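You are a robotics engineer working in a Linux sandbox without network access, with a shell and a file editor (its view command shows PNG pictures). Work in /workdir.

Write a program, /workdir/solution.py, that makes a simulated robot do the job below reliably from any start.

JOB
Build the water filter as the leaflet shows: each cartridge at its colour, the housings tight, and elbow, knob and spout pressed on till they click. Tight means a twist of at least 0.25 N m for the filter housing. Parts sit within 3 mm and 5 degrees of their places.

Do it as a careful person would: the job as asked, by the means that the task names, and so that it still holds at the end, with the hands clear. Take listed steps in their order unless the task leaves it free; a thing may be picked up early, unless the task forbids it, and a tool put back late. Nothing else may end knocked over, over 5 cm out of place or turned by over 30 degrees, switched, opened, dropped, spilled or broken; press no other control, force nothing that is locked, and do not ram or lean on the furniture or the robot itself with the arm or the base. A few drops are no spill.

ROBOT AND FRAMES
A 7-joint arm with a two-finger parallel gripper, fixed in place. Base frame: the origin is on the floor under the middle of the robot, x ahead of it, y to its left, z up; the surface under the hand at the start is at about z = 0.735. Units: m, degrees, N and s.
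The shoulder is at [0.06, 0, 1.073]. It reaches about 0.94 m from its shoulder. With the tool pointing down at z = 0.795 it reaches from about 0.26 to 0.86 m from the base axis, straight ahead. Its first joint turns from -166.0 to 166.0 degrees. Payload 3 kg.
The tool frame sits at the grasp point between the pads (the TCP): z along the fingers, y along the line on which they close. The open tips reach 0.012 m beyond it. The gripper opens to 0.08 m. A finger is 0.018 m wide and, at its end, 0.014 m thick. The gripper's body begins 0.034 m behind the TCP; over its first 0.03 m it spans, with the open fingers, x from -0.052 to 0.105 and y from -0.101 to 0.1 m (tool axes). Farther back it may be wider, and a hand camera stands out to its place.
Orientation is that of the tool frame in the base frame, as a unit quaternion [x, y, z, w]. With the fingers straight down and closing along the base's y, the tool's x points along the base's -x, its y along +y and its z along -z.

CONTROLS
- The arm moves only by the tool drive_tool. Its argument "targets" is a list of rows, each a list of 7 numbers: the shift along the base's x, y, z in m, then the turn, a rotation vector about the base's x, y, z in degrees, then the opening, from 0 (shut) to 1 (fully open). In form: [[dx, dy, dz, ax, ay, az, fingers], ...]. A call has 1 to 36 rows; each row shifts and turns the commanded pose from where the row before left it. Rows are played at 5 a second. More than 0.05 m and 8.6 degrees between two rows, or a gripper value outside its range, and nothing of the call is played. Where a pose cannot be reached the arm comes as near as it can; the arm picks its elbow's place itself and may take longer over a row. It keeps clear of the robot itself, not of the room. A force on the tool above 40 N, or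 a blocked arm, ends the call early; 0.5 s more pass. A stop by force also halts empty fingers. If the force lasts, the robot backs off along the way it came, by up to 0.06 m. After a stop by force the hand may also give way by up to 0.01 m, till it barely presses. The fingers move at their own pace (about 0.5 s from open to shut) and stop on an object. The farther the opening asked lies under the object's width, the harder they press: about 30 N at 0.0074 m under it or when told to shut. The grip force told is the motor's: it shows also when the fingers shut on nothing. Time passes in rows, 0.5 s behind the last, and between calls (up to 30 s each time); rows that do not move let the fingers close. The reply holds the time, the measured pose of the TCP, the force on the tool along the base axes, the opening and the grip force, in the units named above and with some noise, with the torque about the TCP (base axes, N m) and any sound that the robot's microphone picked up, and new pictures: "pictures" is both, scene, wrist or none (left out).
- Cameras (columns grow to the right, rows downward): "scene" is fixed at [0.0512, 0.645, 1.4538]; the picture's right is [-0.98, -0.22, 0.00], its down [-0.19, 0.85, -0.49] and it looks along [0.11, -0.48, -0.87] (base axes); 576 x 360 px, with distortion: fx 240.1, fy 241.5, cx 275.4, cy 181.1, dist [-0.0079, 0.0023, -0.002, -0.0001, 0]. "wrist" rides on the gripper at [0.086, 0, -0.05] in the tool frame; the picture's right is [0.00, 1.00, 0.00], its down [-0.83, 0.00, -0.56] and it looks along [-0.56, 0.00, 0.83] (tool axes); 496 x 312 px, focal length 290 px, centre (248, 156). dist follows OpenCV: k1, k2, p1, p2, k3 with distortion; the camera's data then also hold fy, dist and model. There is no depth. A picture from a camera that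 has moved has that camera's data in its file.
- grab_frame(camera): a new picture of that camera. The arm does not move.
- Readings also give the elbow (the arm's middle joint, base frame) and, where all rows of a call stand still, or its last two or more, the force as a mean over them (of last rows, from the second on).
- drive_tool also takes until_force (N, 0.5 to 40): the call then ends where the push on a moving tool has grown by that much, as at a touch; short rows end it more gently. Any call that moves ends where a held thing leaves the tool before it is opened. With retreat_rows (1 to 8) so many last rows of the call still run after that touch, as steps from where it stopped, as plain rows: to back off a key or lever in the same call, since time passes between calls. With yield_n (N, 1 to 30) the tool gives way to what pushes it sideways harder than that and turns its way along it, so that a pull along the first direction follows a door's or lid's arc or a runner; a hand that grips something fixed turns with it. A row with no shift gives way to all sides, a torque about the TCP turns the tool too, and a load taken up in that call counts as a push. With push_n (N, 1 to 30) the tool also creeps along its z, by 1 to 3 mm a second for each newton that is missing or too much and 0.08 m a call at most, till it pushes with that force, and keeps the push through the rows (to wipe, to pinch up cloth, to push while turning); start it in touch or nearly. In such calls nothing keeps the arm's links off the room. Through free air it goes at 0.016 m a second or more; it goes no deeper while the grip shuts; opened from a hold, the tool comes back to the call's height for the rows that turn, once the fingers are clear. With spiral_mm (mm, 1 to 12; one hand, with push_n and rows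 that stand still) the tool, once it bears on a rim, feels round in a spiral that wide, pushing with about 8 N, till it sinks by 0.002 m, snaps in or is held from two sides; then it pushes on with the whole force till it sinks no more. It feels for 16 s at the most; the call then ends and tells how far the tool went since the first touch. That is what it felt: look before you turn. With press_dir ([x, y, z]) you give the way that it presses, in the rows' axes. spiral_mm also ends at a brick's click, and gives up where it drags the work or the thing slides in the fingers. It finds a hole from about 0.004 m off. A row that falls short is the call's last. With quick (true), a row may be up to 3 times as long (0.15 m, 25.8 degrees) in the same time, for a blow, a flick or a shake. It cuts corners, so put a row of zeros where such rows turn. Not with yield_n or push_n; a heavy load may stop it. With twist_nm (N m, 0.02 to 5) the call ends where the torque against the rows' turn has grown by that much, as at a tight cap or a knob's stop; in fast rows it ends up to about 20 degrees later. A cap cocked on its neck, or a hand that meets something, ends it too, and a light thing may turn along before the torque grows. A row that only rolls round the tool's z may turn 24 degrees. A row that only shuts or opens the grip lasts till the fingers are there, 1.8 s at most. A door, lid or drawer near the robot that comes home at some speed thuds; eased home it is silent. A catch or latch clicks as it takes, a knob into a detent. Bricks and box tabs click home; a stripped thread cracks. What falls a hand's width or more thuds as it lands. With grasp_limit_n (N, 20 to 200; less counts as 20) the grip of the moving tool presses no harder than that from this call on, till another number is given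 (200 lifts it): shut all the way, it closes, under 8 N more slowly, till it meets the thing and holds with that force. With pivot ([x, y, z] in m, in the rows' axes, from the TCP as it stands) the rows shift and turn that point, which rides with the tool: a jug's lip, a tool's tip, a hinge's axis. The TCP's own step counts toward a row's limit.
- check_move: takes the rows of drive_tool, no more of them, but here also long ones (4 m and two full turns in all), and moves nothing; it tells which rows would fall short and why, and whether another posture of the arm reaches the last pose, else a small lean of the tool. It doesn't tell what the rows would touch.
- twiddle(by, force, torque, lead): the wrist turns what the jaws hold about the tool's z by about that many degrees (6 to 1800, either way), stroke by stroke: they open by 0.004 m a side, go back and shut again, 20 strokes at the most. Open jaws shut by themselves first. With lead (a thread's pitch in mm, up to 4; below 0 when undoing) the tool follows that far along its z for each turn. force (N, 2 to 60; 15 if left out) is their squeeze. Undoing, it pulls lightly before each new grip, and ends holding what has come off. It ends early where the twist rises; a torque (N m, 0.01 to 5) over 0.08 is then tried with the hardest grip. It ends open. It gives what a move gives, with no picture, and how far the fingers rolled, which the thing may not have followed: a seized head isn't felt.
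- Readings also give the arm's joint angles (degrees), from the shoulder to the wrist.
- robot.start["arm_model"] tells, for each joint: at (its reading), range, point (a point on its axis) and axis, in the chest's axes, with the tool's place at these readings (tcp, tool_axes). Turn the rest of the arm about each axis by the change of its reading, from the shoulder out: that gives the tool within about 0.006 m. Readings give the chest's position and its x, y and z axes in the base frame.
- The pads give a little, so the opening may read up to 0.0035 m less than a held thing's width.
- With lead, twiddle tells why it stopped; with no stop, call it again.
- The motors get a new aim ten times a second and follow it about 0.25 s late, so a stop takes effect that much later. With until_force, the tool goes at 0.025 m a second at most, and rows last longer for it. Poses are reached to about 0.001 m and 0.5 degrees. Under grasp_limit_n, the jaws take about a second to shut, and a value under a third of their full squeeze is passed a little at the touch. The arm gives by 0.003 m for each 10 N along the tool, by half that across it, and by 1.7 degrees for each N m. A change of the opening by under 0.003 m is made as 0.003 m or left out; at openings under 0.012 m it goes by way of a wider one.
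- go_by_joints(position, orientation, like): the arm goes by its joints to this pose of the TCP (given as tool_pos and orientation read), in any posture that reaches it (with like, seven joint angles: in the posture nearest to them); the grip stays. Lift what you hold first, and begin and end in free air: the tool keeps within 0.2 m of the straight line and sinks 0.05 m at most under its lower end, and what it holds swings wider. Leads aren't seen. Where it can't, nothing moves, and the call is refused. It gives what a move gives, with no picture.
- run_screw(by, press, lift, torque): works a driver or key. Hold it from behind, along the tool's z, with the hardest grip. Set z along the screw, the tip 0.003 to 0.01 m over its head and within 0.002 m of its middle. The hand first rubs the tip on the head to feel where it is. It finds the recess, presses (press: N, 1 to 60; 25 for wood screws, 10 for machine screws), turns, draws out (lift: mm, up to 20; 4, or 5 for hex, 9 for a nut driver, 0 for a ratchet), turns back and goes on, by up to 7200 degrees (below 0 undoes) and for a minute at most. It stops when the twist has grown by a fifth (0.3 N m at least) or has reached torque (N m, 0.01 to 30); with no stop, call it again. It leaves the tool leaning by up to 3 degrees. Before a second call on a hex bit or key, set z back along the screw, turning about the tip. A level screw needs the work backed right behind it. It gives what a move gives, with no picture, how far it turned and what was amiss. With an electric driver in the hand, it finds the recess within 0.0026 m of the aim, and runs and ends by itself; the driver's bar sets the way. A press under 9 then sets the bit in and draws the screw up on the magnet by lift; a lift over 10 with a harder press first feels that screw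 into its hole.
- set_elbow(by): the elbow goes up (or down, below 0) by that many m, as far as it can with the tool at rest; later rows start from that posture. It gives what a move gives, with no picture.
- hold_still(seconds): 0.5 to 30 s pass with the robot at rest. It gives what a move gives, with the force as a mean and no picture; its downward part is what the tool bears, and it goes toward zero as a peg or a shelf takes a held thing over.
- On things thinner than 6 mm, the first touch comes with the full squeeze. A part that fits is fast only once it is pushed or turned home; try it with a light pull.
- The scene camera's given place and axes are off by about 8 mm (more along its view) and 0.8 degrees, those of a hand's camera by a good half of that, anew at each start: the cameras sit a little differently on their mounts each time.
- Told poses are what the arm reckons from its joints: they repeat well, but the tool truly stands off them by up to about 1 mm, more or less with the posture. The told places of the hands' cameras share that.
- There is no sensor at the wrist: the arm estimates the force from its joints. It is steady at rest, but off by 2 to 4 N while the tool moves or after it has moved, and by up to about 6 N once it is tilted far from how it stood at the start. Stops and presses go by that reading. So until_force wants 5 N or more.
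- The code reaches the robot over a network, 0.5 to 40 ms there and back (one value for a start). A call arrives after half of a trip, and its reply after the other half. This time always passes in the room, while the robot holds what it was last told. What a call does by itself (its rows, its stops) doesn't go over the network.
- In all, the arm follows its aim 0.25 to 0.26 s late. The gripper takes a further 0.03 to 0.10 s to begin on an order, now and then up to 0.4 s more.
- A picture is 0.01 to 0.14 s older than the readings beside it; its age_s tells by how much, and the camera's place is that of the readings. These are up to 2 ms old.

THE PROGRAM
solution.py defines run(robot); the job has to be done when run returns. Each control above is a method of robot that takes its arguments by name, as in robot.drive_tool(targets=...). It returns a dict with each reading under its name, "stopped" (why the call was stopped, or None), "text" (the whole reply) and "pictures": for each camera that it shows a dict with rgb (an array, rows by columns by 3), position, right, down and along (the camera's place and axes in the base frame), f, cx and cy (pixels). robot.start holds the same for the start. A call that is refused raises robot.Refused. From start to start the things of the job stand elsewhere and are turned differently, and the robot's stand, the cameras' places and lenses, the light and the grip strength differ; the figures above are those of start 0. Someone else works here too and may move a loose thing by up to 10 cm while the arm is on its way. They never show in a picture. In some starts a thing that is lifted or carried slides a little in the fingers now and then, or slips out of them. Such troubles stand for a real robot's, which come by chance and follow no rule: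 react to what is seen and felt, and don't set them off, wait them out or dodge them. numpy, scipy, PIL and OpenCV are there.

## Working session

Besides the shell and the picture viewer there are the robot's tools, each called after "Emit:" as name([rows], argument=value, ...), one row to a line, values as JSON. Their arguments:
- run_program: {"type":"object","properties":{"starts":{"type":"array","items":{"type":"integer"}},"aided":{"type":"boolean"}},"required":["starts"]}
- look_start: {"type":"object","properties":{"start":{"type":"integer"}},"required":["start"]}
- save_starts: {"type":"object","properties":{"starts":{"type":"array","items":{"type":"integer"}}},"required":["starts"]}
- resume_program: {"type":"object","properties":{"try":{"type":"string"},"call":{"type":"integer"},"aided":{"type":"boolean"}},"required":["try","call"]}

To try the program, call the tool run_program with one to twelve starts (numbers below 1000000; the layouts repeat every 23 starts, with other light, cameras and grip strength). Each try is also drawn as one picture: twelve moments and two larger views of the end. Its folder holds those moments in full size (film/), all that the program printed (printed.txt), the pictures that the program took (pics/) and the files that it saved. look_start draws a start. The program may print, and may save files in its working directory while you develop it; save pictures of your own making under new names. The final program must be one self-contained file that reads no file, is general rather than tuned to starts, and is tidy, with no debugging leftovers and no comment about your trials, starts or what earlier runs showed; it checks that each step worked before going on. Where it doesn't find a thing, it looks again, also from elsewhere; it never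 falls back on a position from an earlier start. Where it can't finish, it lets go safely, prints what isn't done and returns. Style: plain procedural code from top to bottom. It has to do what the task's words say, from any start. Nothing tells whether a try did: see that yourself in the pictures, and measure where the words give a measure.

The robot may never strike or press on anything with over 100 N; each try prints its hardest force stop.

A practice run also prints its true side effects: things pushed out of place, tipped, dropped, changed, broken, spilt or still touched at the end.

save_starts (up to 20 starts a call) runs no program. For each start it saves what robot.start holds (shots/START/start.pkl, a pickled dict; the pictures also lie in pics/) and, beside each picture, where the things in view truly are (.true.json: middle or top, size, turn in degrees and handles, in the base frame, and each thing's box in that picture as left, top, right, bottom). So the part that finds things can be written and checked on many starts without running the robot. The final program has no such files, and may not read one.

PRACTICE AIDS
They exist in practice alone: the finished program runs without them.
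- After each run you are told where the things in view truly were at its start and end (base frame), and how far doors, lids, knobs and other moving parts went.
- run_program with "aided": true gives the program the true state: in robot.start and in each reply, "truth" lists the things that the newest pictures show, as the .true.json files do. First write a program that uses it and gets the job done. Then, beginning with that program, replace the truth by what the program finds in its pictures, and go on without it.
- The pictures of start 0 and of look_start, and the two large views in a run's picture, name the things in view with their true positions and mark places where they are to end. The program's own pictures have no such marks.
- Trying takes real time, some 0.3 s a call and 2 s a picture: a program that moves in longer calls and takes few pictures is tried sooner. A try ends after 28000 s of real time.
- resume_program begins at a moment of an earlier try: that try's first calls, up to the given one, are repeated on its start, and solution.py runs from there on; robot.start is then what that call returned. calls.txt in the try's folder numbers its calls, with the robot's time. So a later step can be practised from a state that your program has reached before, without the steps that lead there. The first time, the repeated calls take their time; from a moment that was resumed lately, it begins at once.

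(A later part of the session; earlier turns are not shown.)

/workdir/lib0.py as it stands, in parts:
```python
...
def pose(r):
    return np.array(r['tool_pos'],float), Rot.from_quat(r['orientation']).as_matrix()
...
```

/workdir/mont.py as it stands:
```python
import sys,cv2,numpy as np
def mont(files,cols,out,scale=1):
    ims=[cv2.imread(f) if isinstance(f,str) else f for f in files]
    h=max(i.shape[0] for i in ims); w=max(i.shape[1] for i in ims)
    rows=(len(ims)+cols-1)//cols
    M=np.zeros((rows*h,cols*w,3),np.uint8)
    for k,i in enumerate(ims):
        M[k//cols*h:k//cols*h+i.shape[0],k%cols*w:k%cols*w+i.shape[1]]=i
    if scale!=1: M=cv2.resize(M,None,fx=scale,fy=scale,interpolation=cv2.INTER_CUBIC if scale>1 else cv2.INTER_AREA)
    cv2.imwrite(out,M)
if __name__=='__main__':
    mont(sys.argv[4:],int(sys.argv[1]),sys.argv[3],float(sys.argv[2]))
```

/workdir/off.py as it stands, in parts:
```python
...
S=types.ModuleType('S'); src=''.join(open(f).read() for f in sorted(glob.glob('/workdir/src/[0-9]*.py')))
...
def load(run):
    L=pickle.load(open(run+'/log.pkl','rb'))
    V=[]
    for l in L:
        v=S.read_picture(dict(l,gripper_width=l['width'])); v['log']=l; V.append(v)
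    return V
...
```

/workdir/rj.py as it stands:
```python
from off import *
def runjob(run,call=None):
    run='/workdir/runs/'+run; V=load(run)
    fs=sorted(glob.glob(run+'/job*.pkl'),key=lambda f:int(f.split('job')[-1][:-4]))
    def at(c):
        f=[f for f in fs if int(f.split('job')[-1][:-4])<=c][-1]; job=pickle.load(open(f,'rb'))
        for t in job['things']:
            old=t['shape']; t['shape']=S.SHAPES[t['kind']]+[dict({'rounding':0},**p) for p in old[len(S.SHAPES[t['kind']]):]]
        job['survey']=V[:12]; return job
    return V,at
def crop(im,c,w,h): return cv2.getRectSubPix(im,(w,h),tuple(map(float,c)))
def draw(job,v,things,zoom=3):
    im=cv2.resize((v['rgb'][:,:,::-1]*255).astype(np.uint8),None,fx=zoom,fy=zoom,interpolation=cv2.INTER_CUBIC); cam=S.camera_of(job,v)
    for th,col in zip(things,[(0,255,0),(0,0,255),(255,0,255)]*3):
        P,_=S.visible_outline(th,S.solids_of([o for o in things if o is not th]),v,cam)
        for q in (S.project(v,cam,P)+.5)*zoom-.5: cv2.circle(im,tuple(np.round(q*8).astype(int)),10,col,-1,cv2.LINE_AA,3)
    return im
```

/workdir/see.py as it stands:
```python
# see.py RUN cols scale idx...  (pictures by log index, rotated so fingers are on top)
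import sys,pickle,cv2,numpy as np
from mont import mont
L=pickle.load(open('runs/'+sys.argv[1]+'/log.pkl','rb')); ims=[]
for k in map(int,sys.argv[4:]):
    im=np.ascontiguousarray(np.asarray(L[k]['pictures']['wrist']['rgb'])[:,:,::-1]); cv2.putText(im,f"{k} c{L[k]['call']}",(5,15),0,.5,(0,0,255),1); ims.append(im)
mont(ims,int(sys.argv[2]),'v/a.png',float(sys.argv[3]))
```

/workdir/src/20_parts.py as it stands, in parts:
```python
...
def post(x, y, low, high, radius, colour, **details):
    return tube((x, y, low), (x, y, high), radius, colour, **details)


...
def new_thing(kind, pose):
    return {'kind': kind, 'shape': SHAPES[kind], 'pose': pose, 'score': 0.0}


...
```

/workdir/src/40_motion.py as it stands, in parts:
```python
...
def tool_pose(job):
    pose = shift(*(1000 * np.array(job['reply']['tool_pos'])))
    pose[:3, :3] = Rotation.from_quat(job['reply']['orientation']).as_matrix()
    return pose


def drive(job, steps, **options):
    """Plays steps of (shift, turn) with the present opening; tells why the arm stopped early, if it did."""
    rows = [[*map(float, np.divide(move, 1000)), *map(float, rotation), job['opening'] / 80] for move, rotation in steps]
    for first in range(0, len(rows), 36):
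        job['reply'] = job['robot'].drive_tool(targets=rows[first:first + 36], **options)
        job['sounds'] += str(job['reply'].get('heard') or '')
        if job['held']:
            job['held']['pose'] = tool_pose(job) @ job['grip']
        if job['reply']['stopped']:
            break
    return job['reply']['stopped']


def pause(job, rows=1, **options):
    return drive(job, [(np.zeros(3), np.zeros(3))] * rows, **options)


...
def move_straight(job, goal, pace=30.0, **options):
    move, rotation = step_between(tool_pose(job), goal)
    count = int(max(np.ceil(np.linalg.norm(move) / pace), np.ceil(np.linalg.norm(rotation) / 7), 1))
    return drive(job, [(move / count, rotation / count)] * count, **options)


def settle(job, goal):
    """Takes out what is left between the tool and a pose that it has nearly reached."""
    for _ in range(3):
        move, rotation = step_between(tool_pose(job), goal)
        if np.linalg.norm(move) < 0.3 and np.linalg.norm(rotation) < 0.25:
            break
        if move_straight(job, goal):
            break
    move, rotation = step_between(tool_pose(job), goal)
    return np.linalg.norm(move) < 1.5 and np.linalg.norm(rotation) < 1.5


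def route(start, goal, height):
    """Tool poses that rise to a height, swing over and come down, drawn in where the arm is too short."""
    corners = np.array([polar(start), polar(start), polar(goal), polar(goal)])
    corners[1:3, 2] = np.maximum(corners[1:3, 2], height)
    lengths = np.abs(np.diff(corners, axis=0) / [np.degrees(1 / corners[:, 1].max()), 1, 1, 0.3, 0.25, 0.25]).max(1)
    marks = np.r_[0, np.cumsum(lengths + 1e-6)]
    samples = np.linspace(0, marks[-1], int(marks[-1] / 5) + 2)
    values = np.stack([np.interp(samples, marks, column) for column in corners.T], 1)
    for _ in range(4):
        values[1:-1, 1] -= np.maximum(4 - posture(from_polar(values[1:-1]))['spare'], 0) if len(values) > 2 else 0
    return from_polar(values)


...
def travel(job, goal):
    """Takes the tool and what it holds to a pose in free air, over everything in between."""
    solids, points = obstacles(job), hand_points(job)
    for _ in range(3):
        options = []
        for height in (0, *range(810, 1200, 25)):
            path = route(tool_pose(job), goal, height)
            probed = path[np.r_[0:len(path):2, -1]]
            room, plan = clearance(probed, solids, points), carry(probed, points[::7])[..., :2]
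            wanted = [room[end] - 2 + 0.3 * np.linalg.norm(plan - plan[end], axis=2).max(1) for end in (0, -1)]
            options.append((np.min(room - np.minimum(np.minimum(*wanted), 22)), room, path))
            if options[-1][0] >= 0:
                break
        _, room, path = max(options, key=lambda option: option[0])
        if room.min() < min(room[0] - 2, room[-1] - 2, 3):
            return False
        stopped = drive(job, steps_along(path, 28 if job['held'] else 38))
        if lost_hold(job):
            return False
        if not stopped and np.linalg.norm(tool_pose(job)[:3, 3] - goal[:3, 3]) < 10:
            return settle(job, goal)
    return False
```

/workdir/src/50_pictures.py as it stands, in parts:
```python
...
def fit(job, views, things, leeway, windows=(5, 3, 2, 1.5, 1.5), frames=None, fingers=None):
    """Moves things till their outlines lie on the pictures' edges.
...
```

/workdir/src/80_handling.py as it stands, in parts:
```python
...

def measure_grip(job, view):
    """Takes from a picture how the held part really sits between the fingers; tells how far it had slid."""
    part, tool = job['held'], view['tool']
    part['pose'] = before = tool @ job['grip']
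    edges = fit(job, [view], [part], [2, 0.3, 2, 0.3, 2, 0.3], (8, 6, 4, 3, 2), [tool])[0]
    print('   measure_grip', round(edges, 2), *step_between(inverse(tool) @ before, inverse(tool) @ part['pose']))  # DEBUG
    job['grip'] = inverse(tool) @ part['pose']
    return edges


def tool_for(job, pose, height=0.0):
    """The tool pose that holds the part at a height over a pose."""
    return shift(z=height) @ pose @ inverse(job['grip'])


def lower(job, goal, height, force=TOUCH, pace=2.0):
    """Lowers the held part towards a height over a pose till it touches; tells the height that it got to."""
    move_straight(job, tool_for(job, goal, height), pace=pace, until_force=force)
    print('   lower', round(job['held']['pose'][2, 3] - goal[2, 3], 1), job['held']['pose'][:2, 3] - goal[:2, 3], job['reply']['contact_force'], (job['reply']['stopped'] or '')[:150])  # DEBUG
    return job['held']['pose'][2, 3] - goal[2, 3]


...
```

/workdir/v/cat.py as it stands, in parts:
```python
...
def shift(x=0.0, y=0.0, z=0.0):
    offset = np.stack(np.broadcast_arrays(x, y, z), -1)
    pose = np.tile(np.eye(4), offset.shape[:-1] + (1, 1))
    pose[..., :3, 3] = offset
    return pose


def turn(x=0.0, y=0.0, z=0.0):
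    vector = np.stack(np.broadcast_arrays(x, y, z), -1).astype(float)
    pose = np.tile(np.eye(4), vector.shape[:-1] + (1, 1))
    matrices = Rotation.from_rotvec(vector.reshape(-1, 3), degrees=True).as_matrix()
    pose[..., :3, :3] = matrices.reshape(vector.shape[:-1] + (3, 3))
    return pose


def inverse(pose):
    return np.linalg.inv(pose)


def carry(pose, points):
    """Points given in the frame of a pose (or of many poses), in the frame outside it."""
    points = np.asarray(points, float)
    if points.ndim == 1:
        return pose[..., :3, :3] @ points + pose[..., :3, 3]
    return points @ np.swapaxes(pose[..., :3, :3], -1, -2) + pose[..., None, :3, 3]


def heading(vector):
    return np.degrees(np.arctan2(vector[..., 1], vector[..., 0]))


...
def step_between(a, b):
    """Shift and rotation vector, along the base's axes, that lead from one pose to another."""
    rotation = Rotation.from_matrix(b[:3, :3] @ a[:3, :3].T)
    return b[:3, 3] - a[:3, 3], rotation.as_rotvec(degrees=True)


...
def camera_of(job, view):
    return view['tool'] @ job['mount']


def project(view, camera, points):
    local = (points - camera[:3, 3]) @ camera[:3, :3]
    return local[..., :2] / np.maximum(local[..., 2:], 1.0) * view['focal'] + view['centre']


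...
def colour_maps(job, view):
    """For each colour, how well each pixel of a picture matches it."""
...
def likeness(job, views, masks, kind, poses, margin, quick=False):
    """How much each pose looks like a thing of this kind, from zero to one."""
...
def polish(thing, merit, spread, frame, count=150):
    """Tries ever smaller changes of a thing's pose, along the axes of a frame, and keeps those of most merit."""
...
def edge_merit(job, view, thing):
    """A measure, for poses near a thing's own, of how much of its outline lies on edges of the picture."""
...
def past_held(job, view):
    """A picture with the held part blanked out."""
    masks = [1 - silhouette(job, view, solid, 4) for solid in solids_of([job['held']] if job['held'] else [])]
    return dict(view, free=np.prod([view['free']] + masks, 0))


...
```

```bash
cd /workdir && rm -rf src_bak2 && cp -r src src_bak2 && python3 - <<'E'
import re
p='src/40_motion.py'; s=open(p).read()
a=s.index('def drive('); b=s.index('def pause(')
s=s[:a]+'''def separation(poses, pose):
    """How far poses lie from another, with a degree counting as two millimetres."""
    turns = Rotation.from_matrix(poses[..., :3, :3] @ pose[:3, :3].T).magnitude()
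    return np.hypot(np.linalg.norm(poses[..., :3, 3] - pose[:3, 3], axis=-1), 2 * np.degrees(turns))


def follow_aim(job, steps):
    """Keeps count of the commanded pose, from which the next rows will start."""
    aims, stopped, tool = job['aim'][None], job['reply']['stopped'], tool_pose(job)
    for move, rotation in steps:
        shares = np.linspace(0.05, 1, 20)[:, None]
        row = turn(*(shares * rotation).T) @ aims[-1]
        row[:, :3, 3] = aims[-1, :3, 3] + shares * move
        aims = np.vstack([aims, row])
    job['aim'] = aims[np.argmin(separation(aims, tool)) if stopped else -1]
    if separation(job['aim'], tool) > 5 or 'measured' in (stopped or ''):
        job['aim'] = tool


def drive(job, steps, **options):
    """Plays steps of (shift, turn) with the present opening; tells why the arm stopped early, if it did."""
    for batch in [steps[first:first + 36] for first in range(0, len(steps), 36)]:
        rows = [[*map(float, move / 1000), *map(float, rotation), job['opening'] / 80] for move, rotation in batch]
        job['reply'] = job['robot'].drive_tool(targets=rows, **options)
        job['sounds'] += str(job['reply'].get('heard') or '')
        follow_aim(job, batch)
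        if job['held']:
            job['held']['pose'] = tool_pose(job) @ job['grip']
        if job['reply']['stopped']:
            break
    return job['reply']['stopped']


'''+s[b:]
s=s.replace("""    move, rotation = step_between(tool_pose(job), goal)
    count =""","""    move, rotation = step_between(job['aim'], goal)
    count =""")
a=s.index('def settle('); b=s.index('def route(')
s=s[:a]+'''def rise(job, height, pace=12.0):
    return move_straight(job, shift(z=height) @ job['aim'], pace)


def trust_readings(job, share):
    """In free air, draws the count of the commanded pose a share of the way to the measured one."""
    move, rotation = step_between(job['aim'], tool_pose(job))
    place = job['aim'][:3, 3] + share * move
    job['aim'] = turn(*share * rotation) @ job['aim']
    job['aim'][:3, 3] = place


'''+s[b:]
s=s.replace("path = route(tool_pose(job), goal, height)","path = route(job['aim'], goal, height)")
s=s.replace("""        if not stopped and np.linalg.norm(tool_pose(job)[:3, 3] - goal[:3, 3]) < 10:
            return settle(job, goal)
    return False""","""        arrived = separation(tool_pose(job), goal) < 2.5
        trust_readings(job, 0.3 if arrived else 1)
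        if arrived and not stopped:
            return True
    return separation(tool_pose(job), goal) < 5""")
open(p,'w').write(s)
E
cat t_plan.py; sed -n 1,40p runs/017_start2/printed.txt | cut -c1-300; python3 - <<'E'
import pickle
L=pickle.load(open('/workdir/runs/017_start2/log.pkl','rb'))
for k in (16,17,18,41): print(k,L[k]['call'],L[k]['tool_pos'],L[k]['truth'][:3])
E
```

```text
from off import *
import sys
ST=[('seal',(x,0,47),40) for x in S.BOSSES]+[(k,(x,0,52),32) for k,x in zip(S.CARTRIDGES,S.BOSSES)]+[('housing',(x,0,49),113) for x in S.BOSSES]+[('elbow',(-157,0,34),25),('knob',(157,-27,34),22),('spout',(157,24,34),30)]
def go(run):
    V=load(run); T=pickle.load(open(run+'/things.pkl','rb'))
    for t in T: t['shape']=S.SHAPES[t['kind']]
    job=dict(things=T,held=None,mount=np.load(run+'/mount2.npy'),survey=V,base=T[0]); S.measure_light(job,V)
    out=[]; t0=time.time(); done=[]
    todo=list(ST)
    while todo:
      for kind,p,rise in todo:
        seat=job['base']['pose']@S.shift(*p)
        c=[t for t in T if t['kind']==kind and not any(t is d for d in done)]
        plans=[(S.plan_move(job,t,seat,rise),t) for t in c]
        ok=[q for q in plans if q[0]]
        if ok or kind not in S.CARTRIDGES or sum(t[0] in S.CARTRIDGES for t in todo)==1: break
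      todo.remove((kind,p,rise))
      if 1:
        part=min(ok,key=lambda q:q[0]['cost'])[1] if ok else c[0]
        o=kind[:3]
        for n in range(5):
            pl=S.plan_move(job,part,seat,rise) if n else [q[0] for q in plans if q[1] is part][0]
            if not pl: o+=' FAIL'; break
            g=S.inverse(pl['pose'])@pl['tool']; th=np.degrees(np.arctan2(-g[2,0]*-1,-g[2,2]))
            o+=f" c{pl['cost']:.1f}(t{th:.0f},h{g[2,3]:.0f}"+(f",y{S.heading(g[:3,1])-90:.0f}" if kind in S.KEYED else '')+')'
            if pl['direct']: break
            part['pose']=pl['goal']
            if .9<part['pose'][2,2]<.99: part['pose']=S.shift(*part['pose'][:3,3]-[0,0,2.7])@S.turn(z=S.heading(part['pose'][:3,0])); o+='r'
            o+='>S' if S.upright(part) else '>L'
        part['pose']=seat@S.shift(z={'seal':-13,'housing':-9}.get(kind,0)); done.append(part); out.append(o)
    print(run[-7:],' | '.join(out),round(time.time()-t0),flush=True)
for run in SURV:
    if len(sys.argv)>1 and run.split('start')[1] not in sys.argv[1:]: continue
    go(run)
Not done: housing, elbow, knob, spout
cpu 89 calls 1454 pictures 221 t 2038.9
16 90 [0.5868, 0.5596, 0.8392] [{'name': 'filter base', 'centre': [0.651, 0.495, 0.783], 'size': [0.37, 0.1, 0.072], 'yaw': -45.0, 'tilt': 0, 'foot_top_z': [0.747, 0.819]}, {'name': 'housing seal', 'centre': [0.444, 0.512, 0.762], 'size': [0.055, 0.055, 0.006], 'yaw': -46.0, 'tilt': 0, 'foot_top_z': [0.759, 0.765]}, {'name': 'sediment cartridge', 'centre': [0.843, 0.134, 0.784], 'size': [0.033, 0.033, 0.098], 'yaw': -116.0, 'tilt': 0, 'foot_top_z': [0.735, 0.833]}]
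17 95 [0.5867, 0.5593, 0.812] [{'name': 'filter base', 'centre': [0.651, 0.495, 0.783], 'size': [0.37, 0.1, 0.072], 'yaw': -45.0, 'tilt': 0, 'foot_top_z': [0.747, 0.819]}, {'name': 'housing seal', 'centre': [0.444, 0.512, 0.762], 'size': [0.055, 0.055, 0.006], 'yaw': -46.0, 'tilt': 0, 'foot_top_z': [0.759, 0.765]}, {'name': 'sediment cartridge', 'centre': [0.843, 0.134, 0.784], 'size': [0.033, 0.033, 0.098], 'yaw': -116.0, 'tilt': 0, 'foot_top_z': [0.735, 0.833]}]
18 129 [0.5465, 0.5168, 1.0126] [{'name': 'filter base', 'centre': [0.651, 0.495, 0.783], 'size': [0.37, 0.1, 0.072], 'yaw': -45.0, 'tilt': 0, 'foot_top_z': [0.747, 0.819]}, {'name': 'housing seal', 'centre': [0.444, 0.512, 0.762], 'size': [0.055, 0.055, 0.006], 'yaw': -46.0, 'tilt': 0, 'foot_top_z': [0.759, 0.765]}, {'name': 'sediment cartridge', 'centre': [0.843, 0.134, 0.784], 'size': [0.033, 0.033, 0.098], 'yaw': -116.0, 'tilt': 0, 'foot_top_z': [0.735, 0.833]}]
41 299 [0.5433, 0.5138, 0.9794] [{'name': 'filter base', 'centre': [0.65, 0.495, 0.783], 'size': [0.37, 0.1, 0.072], 'yaw': -45.0, 'tilt': 0, 'foot_top_z': [0.747, 0.819]}, {'name': 'housing seal', 'centre': [0.65, 0.494, 0.784], 'size': [0.055, 0.055, 0.006], 'yaw': -143.0, 'tilt': 0, 'foot_top_z': [0.781, 0.787]}, {'name': 'sediment cartridge', 'centre': [0.586, 0.558, 0.848], 'size': [0.033, 0.033, 0.098], 'yaw': -83.0, 'tilt': 0, 'foot_top_z': [0.799, 0.897]}]
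```

```bash
cd /workdir && python3 see.py 017_start2 3 1.2 16 24 32 17 25 33
```

```text
(no output)
```

View /workdir/v/a.png

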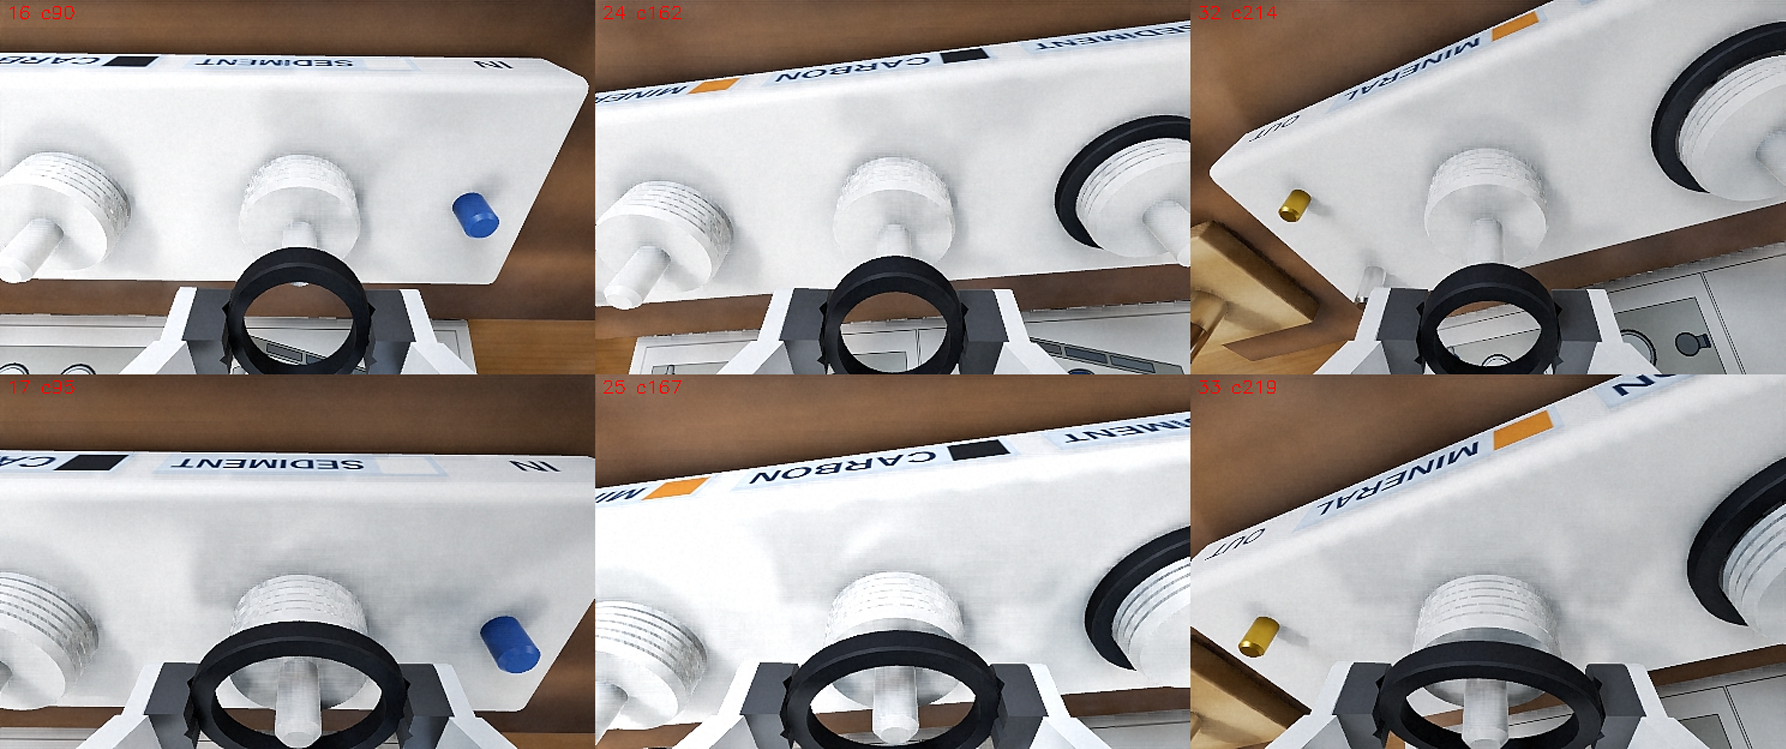

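```bash
cd /workdir && grep -n "measure_grip\|^\[" runs/017_start2/out.txt | cut -c1-140 | head -50; python3 - <<'E'
import pickle
L=pickle.load(open('/workdir/runs/017_start2/log.pkl','rb'))
print([(k,l['call'],round(l['width']*1000)) for k,l in enumerate(L[:95]) if k>12])
E
```

```text
2:[75 p15] ('seal', -90.0, 0) at [567. 387. 762.] err [-0.66  0.15  0.08] yaw 51.6 cost 1.8 tilt 0 h 4 yaw 0 direct
7:   measure_grip 0.7 [-0.48 -0.22  2.73] [ 0.1   0.45 -0.  ]
17:[149 p23] ('seal', 0.0, 0) at [443. 512. 762.] err [-0.79 -0.18 -0.03] yaw 54.6 cost 2.0 tilt 0 h 3 yaw 0 direct
22:   measure_grip 0.57 [-2.88  0.04  2.3 ] [0.07 0.67 0.  ]
28:[201 p31] ('seal', 90.0, 0) at [505. 449. 762.] err [-0.17 -0.09  0.09] yaw 54.7 cost 1.9 tilt -5 h 4 yaw 0 direct
33:   measure_grip 0.31 [-0.66 -0.3  -0.44] [-0.2   0.43  0.02]
43:[273 p39] ('sediment', -90.0, 0) at [842. 135. 784.] err [-0.53  1.07  0.43] yaw 98.9 cost 0.1 tilt -10 h 79 yaw 0 direct
46:   measure_grip 0.9 [-3.18  0.04 -2.67] [ 0.02 -1.38 -0.  ]
52:[318 p46] ('carbon', 0.0, 0) at [729. 206. 796.] err [-0.75  0.78  0.23] yaw 114.4 cost 0.1 tilt -0 h 79 yaw 0 direct
55:   measure_grip 1.0 [-0.35 -0.32  0.74] [0.03 0.72 0.  ]
61:[368 p53] ('mineral', 90.0, 0) at [680. 110. 784.] err [-0.05  0.63  0.31] yaw 36.3 cost 0.4 tilt 10 h 79 yaw 0 direct
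64:   measure_grip 0.93 [-0.23  0.54  0.29] [-0.04  0.7  -0.01]
70:[417 p60] ('housing', -90.0, 0) at [420. 616. 808.] err [-0.89  0.24  0.53] yaw 42.0 cost 0.1 tilt -5 h 103 yaw 0 direct
73:   measure_grip 0.8 [-0.63  0.71 -1.16] [-0.05  0.11  0.01]
76:   measure_grip 0.76 [ 0.33 -0.22 -0.46] [ 0.17  0.38 -0.02]
91:[547 p68] ('housing', 0.0, 0) at [321. 566. 774.] err [ 0.14 -0.25 -0.29] yaw -176.1 cost 5.1 tilt -50 h 95 yaw 0 stop [164. 517. 735.] u
94:   measure_grip 0.75 [-0.9  -0.22 -0.26] [ 0.06  0.07 -0.06]
98:[586 p73] ('housing', 0.0, 0) at [164. 517. 796.] err [-0.72 -0.47  0.32] yaw 17.5 cost 0.4 tilt 10 h 103 yaw 0 direct
101:   measure_grip 0.86 [-0.76  0.26  0.26] [ 0.05 -0.33  0.01]
104:   measure_grip 0.78 [-0.03 -0.12  0.39] [0.18 0.59 0.03]
120:[723 p81] ('housing', 90.0, 0) at [365. 786. 768.] err [-0.53 -0.68  0.29] yaw 160.8 cost 5.1 tilt 60 h 94 yaw 0 stop [164. 517. 735.] u
123:   measure_grip 0.0 [0. 0. 0.] [0. 0. 0.]
127:[761 p86] ('housing', 90.0, 0) at [163. 517. 796.] err [-0.56 -0.31  0.71] yaw -3.2 cost 0.4 tilt 15 h 103 yaw 0 direct
130:   measure_grip 0.83 [-0.65 -0.08  0.75] [0.08 0.03 0.02]
133:   measure_grip 0.84 [ 0.1  -0.23  0.03] [0.04 0.27 0.01]
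145:[965 p122] ('housing', 90.0, 0) at [713. 433. 856.] err [-0.58  0.65  0.82] yaw 143.8 NO PLAN
153:[1128 p155] ('housing', 90.0, 0) at [713. 433. 856.] err [-0.58  0.65  0.82] yaw 143.8 NO PLAN
161:[1289 p188] ('housing', 90.0, 0) at [713. 433. 856.] err [-0.58  0.65  0.82] yaw 143.8 NO PLAN
169:[1449 p221] ('housing', 90.0, 0) at [713. 433. 856.] err [-0.58  0.65  0.82] yaw 143.8 NO PLAN
[(13, 69, 80), (14, 75, 80), (15, 81, 77), (16, 90, 36), (17, 95, 54), (18, 129, 77), (19, 134, 77), (20, 139, 77), (21, 144, 77), (22, 149, 77), (23, 153, 77), (24, 162, 35), (25, 167, 54), (26, 181, 77), (27, 186, 77), (28, 191, 77), (29, 196, 77), (30, 201, 77), (31, 205, 77), (32, 214, 34), (33, 219, 55), (34, 253, 77), (35, 258, 77), (36, 263, 77), (37, 268, 77), (38, 273, 77), (39, 279, 56), (40, 285, 33), (41, 299, 55), (42, 304, 55), (43, 307, 55), (44, 312, 55), (45, 318, 55), (46, 324, 55), (47, 333, 34), (48, 347, 55), (49, 352, 55), (50, 357, 55), (51, 362, 55), (52, 368, 55), (53, 374, 55), (54, 383, 34), (55, 397, 55), (56, 402, 55), (57, 407, 55), (58, 412, 55), (59, 417, 55), (60, 423, 74), (61, 430, 53), (62, 435, 53), (63, 526, 62), (64, 531, 62), (65, 536, 62), (66, 541, 62), (67, 547, 62), (68, 554, 74), (69, 563, 52), (70, 576, 74), (71, 581, 74), (72, 586, 74), (73, 592, 74), (74, 601, 52), (75, 606, 52), (76, 703, 62), (77, 708, 62), (78, 713, 62), (79, 718, 62), (80, 723, 62), (81, 729, 74), (82, 738, 52), (83, 751, 74), (84, 756, 74), (85, 761, 74), (86, 767, 74), (87, 776, 52), (88, 781, 52), (89, 815, 62), (90, 820, 62), (91, 825, 62), (92, 830, 62), (93, 835, 62), (94, 840, 62)]
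```

```bash
cd /workdir && python3 - <<'E'
p='src/80_handling.py'; s=open(p).read()
a=s.index('def measure_grip('); b=s.index('def tool_for(')
s=s[:a]+'''def measure_grip(job, view):
    """Takes from a picture how the held part really sits between the fingers."""
    part, tool = job['held'], view['tool']
    part['pose'] = before = tool @ job['grip']
    supple = part['kind'] == 'seal'
    edges = edge_merit(job, view, part)

    def merit(poses):
        return edges(poses) + 0.5 * likeness(job, [view], [view['free']], part['kind'], poses, 2) - 0.006 * separation(poses, before) / (1 + 2 * supple)
    slid = dict(part)
    polish(slid, merit, [2.5, 0.2, 3.5, 2 * supple, 7 if supple else 3, 0], tool, 300)
    gain = np.diff(merit(np.array([before, slid['pose']])))[0]
    if gain > 0.06:
        part['pose'] = slid['pose']
    leeway = [1.5, 0.3, 1.5, 2, 4, 0.1] if supple else [0.4, 0.15, 0.6, 0.2, 0.4, 0.2]
    found = fit(job, [view], [part], leeway, (2.5, 2, 1.5), [tool])[0]
    print('   measure_grip', round(found, 2), 'gain', round(gain, 2), *step_between(inverse(tool) @ before, inverse(tool) @ part['pose']))  # DEBUG
    job['grip'] = inverse(tool) @ part['pose']


'''+s[b:]
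open(p,'w').write(s)
E
cat > t_grip.py <<'E'
from rj import *
import io,contextlib
V,at=runjob('017_start2')
C=[(17,'seal',0,3.5),(25,'seal',0,3.5),(33,'seal',-5,3.5),(40,'sediment',-10,79),(47,'carbon',0,79),(54,'mineral',10,79),(61,'housing',-5,103),(62,'housing',-5,103),(74,'housing',10,103),(87,'housing',15,103)]
ims=[]
for k,kind,t,h in C:
    v=V[k]; job=at(v['log']['call']); g0=S.inverse(S.shift(z=h)@S.turn(y=t)@S.DOWN)
    part=min([x for x in job['things'] if x['kind']==kind],key=lambda x:0); job['held']=part
    out=[]
    for d in [(0,0,0),(0,-4,0),(0,-8,0),(3,0,0),(-3,0,0),(0,0,5),(0,0,-5)]:
        job['grip']=S.shift(d[0],0,d[1])@S.turn(y=d[2])@g0
        with contextlib.redirect_stdout(io.StringIO()) as f: S.measure_grip(job,v)
        m,r=S.step_between(g0,job['grip']); out.append(f"{m[0]:.1f},{m[2]:.1f},{r[1]:.1f}({f.getvalue().split()[3]})")
        if d==(0,0,0): ims.append(crop(draw(job,v,[part],2),(496,440),500,370))
    print(k,kind,' | '.join(out),flush=True)
mont(ims,4,'v/a.png',1)
E
time python3 t_grip.py
```

```text
17 seal 0.5,2.1,-0.0(0.86) | 1.5,1.4,0.6(0.64) | 1.3,1.5,0.5(0.47) | 0.6,2.0,0.1(0.09) | -0.2,2.5,-0.5(0.58) | 0.5,2.1,-0.0(0.33) | 0.4,2.1,-0.1(0.23)
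25 seal -1.8,1.0,-0.5(0.11) | -1.8,1.0,-0.5(0.6) | 1.7,-3.4,-2.8(0.7) | -1.7,1.0,-0.4(0.51) | -2.1,1.3,-0.7(0.72) | -1.5,0.9,-0.3(0.55) | -1.7,1.0,-0.4(0.54)
33 seal 0.2,-0.8,1.7(0.34) | 0.5,-0.9,1.8(0.65) | 3.1,-2.8,2.3(0.53) | 0.3,-0.8,1.7(0.46) | 0.1,-0.7,1.6(0.43) | 0.7,-1.0,1.8(0.4) | -0.1,-0.5,1.5(0.43)
40 sediment 0.3,0.4,0.2(0.0) | 0.5,-0.0,0.4(0.08) | 0.5,0.3,1.0(0.08) | 0.6,0.2,0.9(0.17) | -0.7,2.7,-1.1(0.09) | 0.4,1.9,3.4(0.19) | -5.7,1.5,-4.6(0.08)
47 carbon -0.6,-0.1,-0.2(0.01) | 0.4,-3.4,0.3(0.01) | 0.9,-3.5,1.4(0.15) | -0.9,0.7,-0.0(0.28) | -1.0,0.5,-0.2(0.15) | 0.2,-0.6,2.7(0.33) | -1.9,1.6,-2.5(0.25)
54 mineral 0.2,0.5,0.1(0.01) | 1.7,-2.2,0.2(0.13) | 2.7,-4.1,0.6(0.2) | -0.9,2.6,-0.4(0.2) | -0.5,1.8,0.8(0.17) | -0.3,2.1,1.4(0.27) | -2.2,3.8,-3.7(0.25)
61 housing -0.2,0.0,-0.0(0.04) | 0.5,-3.0,0.3(0.04) | 0.6,-1.8,1.1(0.12) | -0.3,0.5,0.1(0.33) | -0.1,-0.1,0.5(0.27) | 0.5,-1.2,1.3(0.45) | 0.0,-0.9,0.5(0.25)
62 housing -0.1,0.1,0.1(0.02) | 0.6,-3.3,0.4(0.05) | 0.8,-2.2,1.1(0.12) | -0.1,0.2,0.1(0.23) | 0.2,-0.8,0.6(0.25) | 0.7,-1.4,1.5(0.31) | -8.4,0.3,-5.0(0.06)
74 housing -0.9,-0.3,-0.4(0.02) | 0.5,-3.5,0.2(0.03) | -0.1,-2.2,-0.1(0.15) | -2.1,1.7,-1.0(0.19) | -1.4,0.4,-0.9(0.24) | -1.4,0.5,-0.6(0.35) | -3.3,3.4,-2.3(0.21)
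87 housing -0.8,-0.3,-0.4(0.01) | 0.6,-3.4,0.2(0.05) | 1.0,-4.5,-0.2(0.12) | -2.2,1.9,-1.1(0.19) | -1.3,0.3,-0.6(0.17) | -1.3,0.2,-1.0(0.28) | -1.7,0.8,-1.2(0.21)
real	0m3.889s
user	0m3.451s
sys	0m0.628s
```

View /workdir/v/a.png

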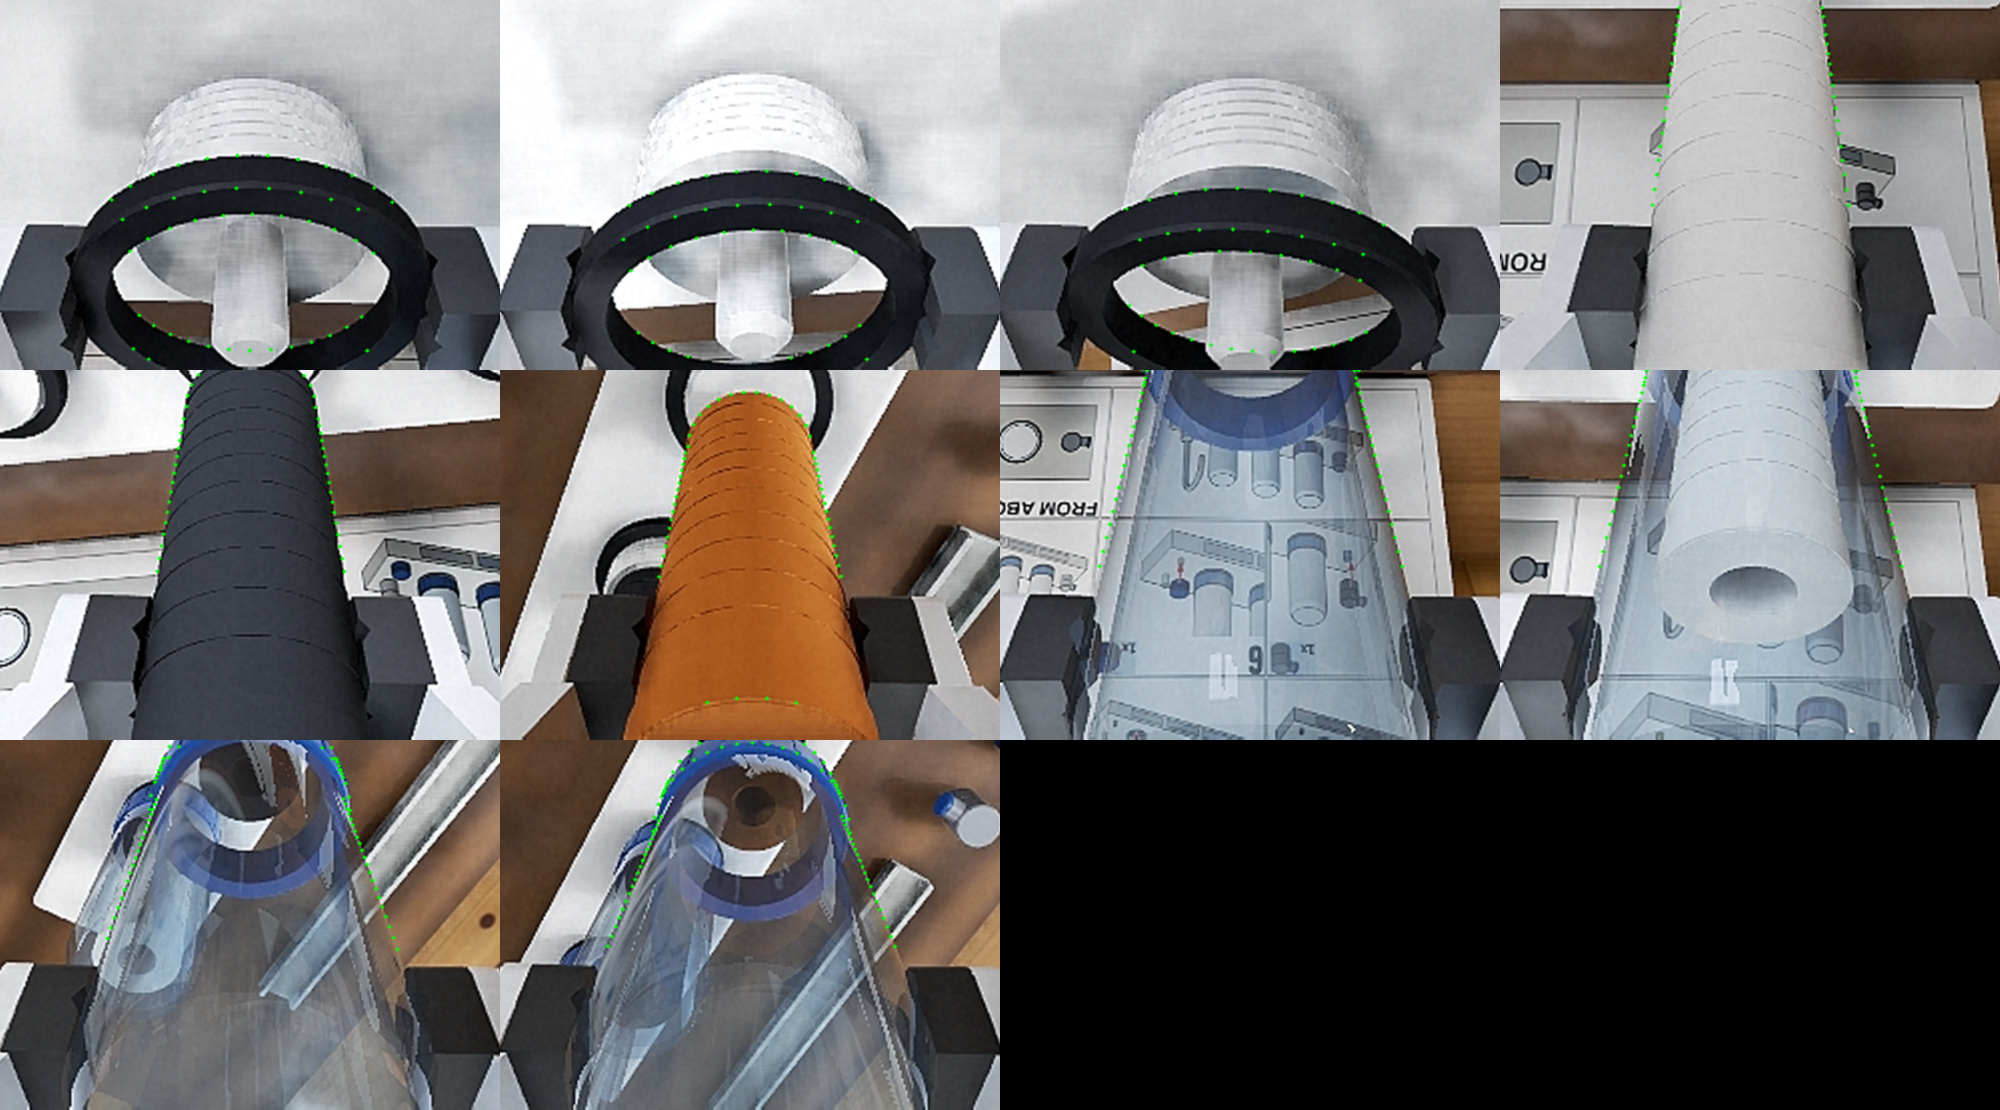

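```bash
cd /workdir && cat > t_stub.py <<'E'
from rj import *
V,at=runjob('017_start2')
job0=at(75); B0=job0['base']['pose']; print(B0[:3,3],S.heading(B0[:3,0]))
C=[(16,-90),(17,-90),(24,0),(25,0),(32,90),(33,90),(40,-90),(47,0),(54,90)]
ims=[]
for k,x in C:
    v=V[k]; job=at(v['log']['call']); job['base']['pose']=B0
    cam=S.camera_of(job,v)
    red=S.colour_maps(job,v)['black']; v=dict(v,free=v['free']*(cv2.dilate(red,np.ones((9,9)))<.5))
    if k>=40:
        kind,t={40:('sediment',-10),47:('carbon',0),54:('mineral',10)}[k]; job['held']=S.new_thing(kind,v['tool']@S.inverse(S.shift(z=79)@S.turn(y=t)@S.DOWN)); v=S.past_held(job,v)
    out=[]
    for e1,e2 in (('sides top','sides top'),('sides top',''),('top','sides'),('sides foot top','sides top')):
      o=[]
      for d in ((0,0),(1.2,0),(-1.2,0),(0,1.2),(0,-1.2)):
        th={'kind':'base','shape':[S.post(x,0,34,52,21,'white',edges=e1),S.post(x,0,52,72,5.7,'white',edges=e2)],'pose':B0@S.shift(*d)}
        j=dict(job,things=[]); f=S.fit(j,[v],[th],[1.5,1.5,.01,.01,.01,.01],(4,3,2,1.5))[0]
        o.append(np.r_[(S.inverse(B0)@th['pose'])[:2,3],f])
        if d==(0,0) and e1==e2: ims.append(crop(draw(job,v,[th],3),S.project(v,cam,S.carry(B0,(x,0,52)))*3,480,400))
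      o=np.array(o); out.append(f"{o.mean(0)} sd{o.std(0)[:2].max():.1f}")
    print(k,' | '.join(out))
mont(ims,4,'v/a.png',1)
E
python3 t_stub.py
```

```text
[650.21 495.68 747.26] -44.949499640788716
16 [ 0.11 -0.28  0.57] sd1.4 | [ 0.05 -0.4   0.59] sd1.3 | [-0.17  0.52  0.68] sd0.1 | [-0.   -0.55  0.54] sd0.8
17 [ 0.18 -0.62  0.64] sd1.1 | [-0.14 -1.11  0.44] sd0.1 | [ 0.14 -1.16  0.65] sd0.1 | [ 0.   -0.78  0.7 ] sd1.0
24 [0.8  0.07 0.56] sd0.1 | [0.87 0.02 0.6 ] sd0.0 | [0.64 0.23 0.64] sd0.0 | [ 0.56 -0.    0.59] sd0.6
25 [0.22 0.18 0.63] sd0.1 | [0.1  0.06 0.62] sd0.5 | [0.24 0.19 0.77] sd0.0 | [ 0.17 -0.11  0.65] sd0.7
32 [ 0.7  -0.35  0.52] sd0.0 | [ 0.88 -0.55  0.6 ] sd0.1 | [ 0.59 -0.22  0.5 ] sd0.0 | [ 0.63 -0.64  0.58] sd0.5
33 [0.41 0.12 0.66] sd0.0 | [ 0.57 -0.11  0.62] sd0.7 | [0.39 0.13 0.85] sd0.0 | [0.41 0.32 0.72] sd0.0
40 [-0.23  0.12  0.45] sd0.1 | [-0.23  0.12  0.45] sd0.1 | [-0.23  0.12  0.45] sd0.1 | [-0.23  0.12  0.45] sd0.1
47 [0.08 0.21 0.47] sd0.1 | [0.08 0.21 0.47] sd0.1 | [0.08 0.21 0.47] sd0.1 | [0.08 0.21 0.47] sd0.1
54 [-0.  0.  0.] sd0.8 | [-0.  0.  0.] sd0.8 | [-0.  0.  0.] sd0.8 | [-0.  0.  0.] sd0.8
```

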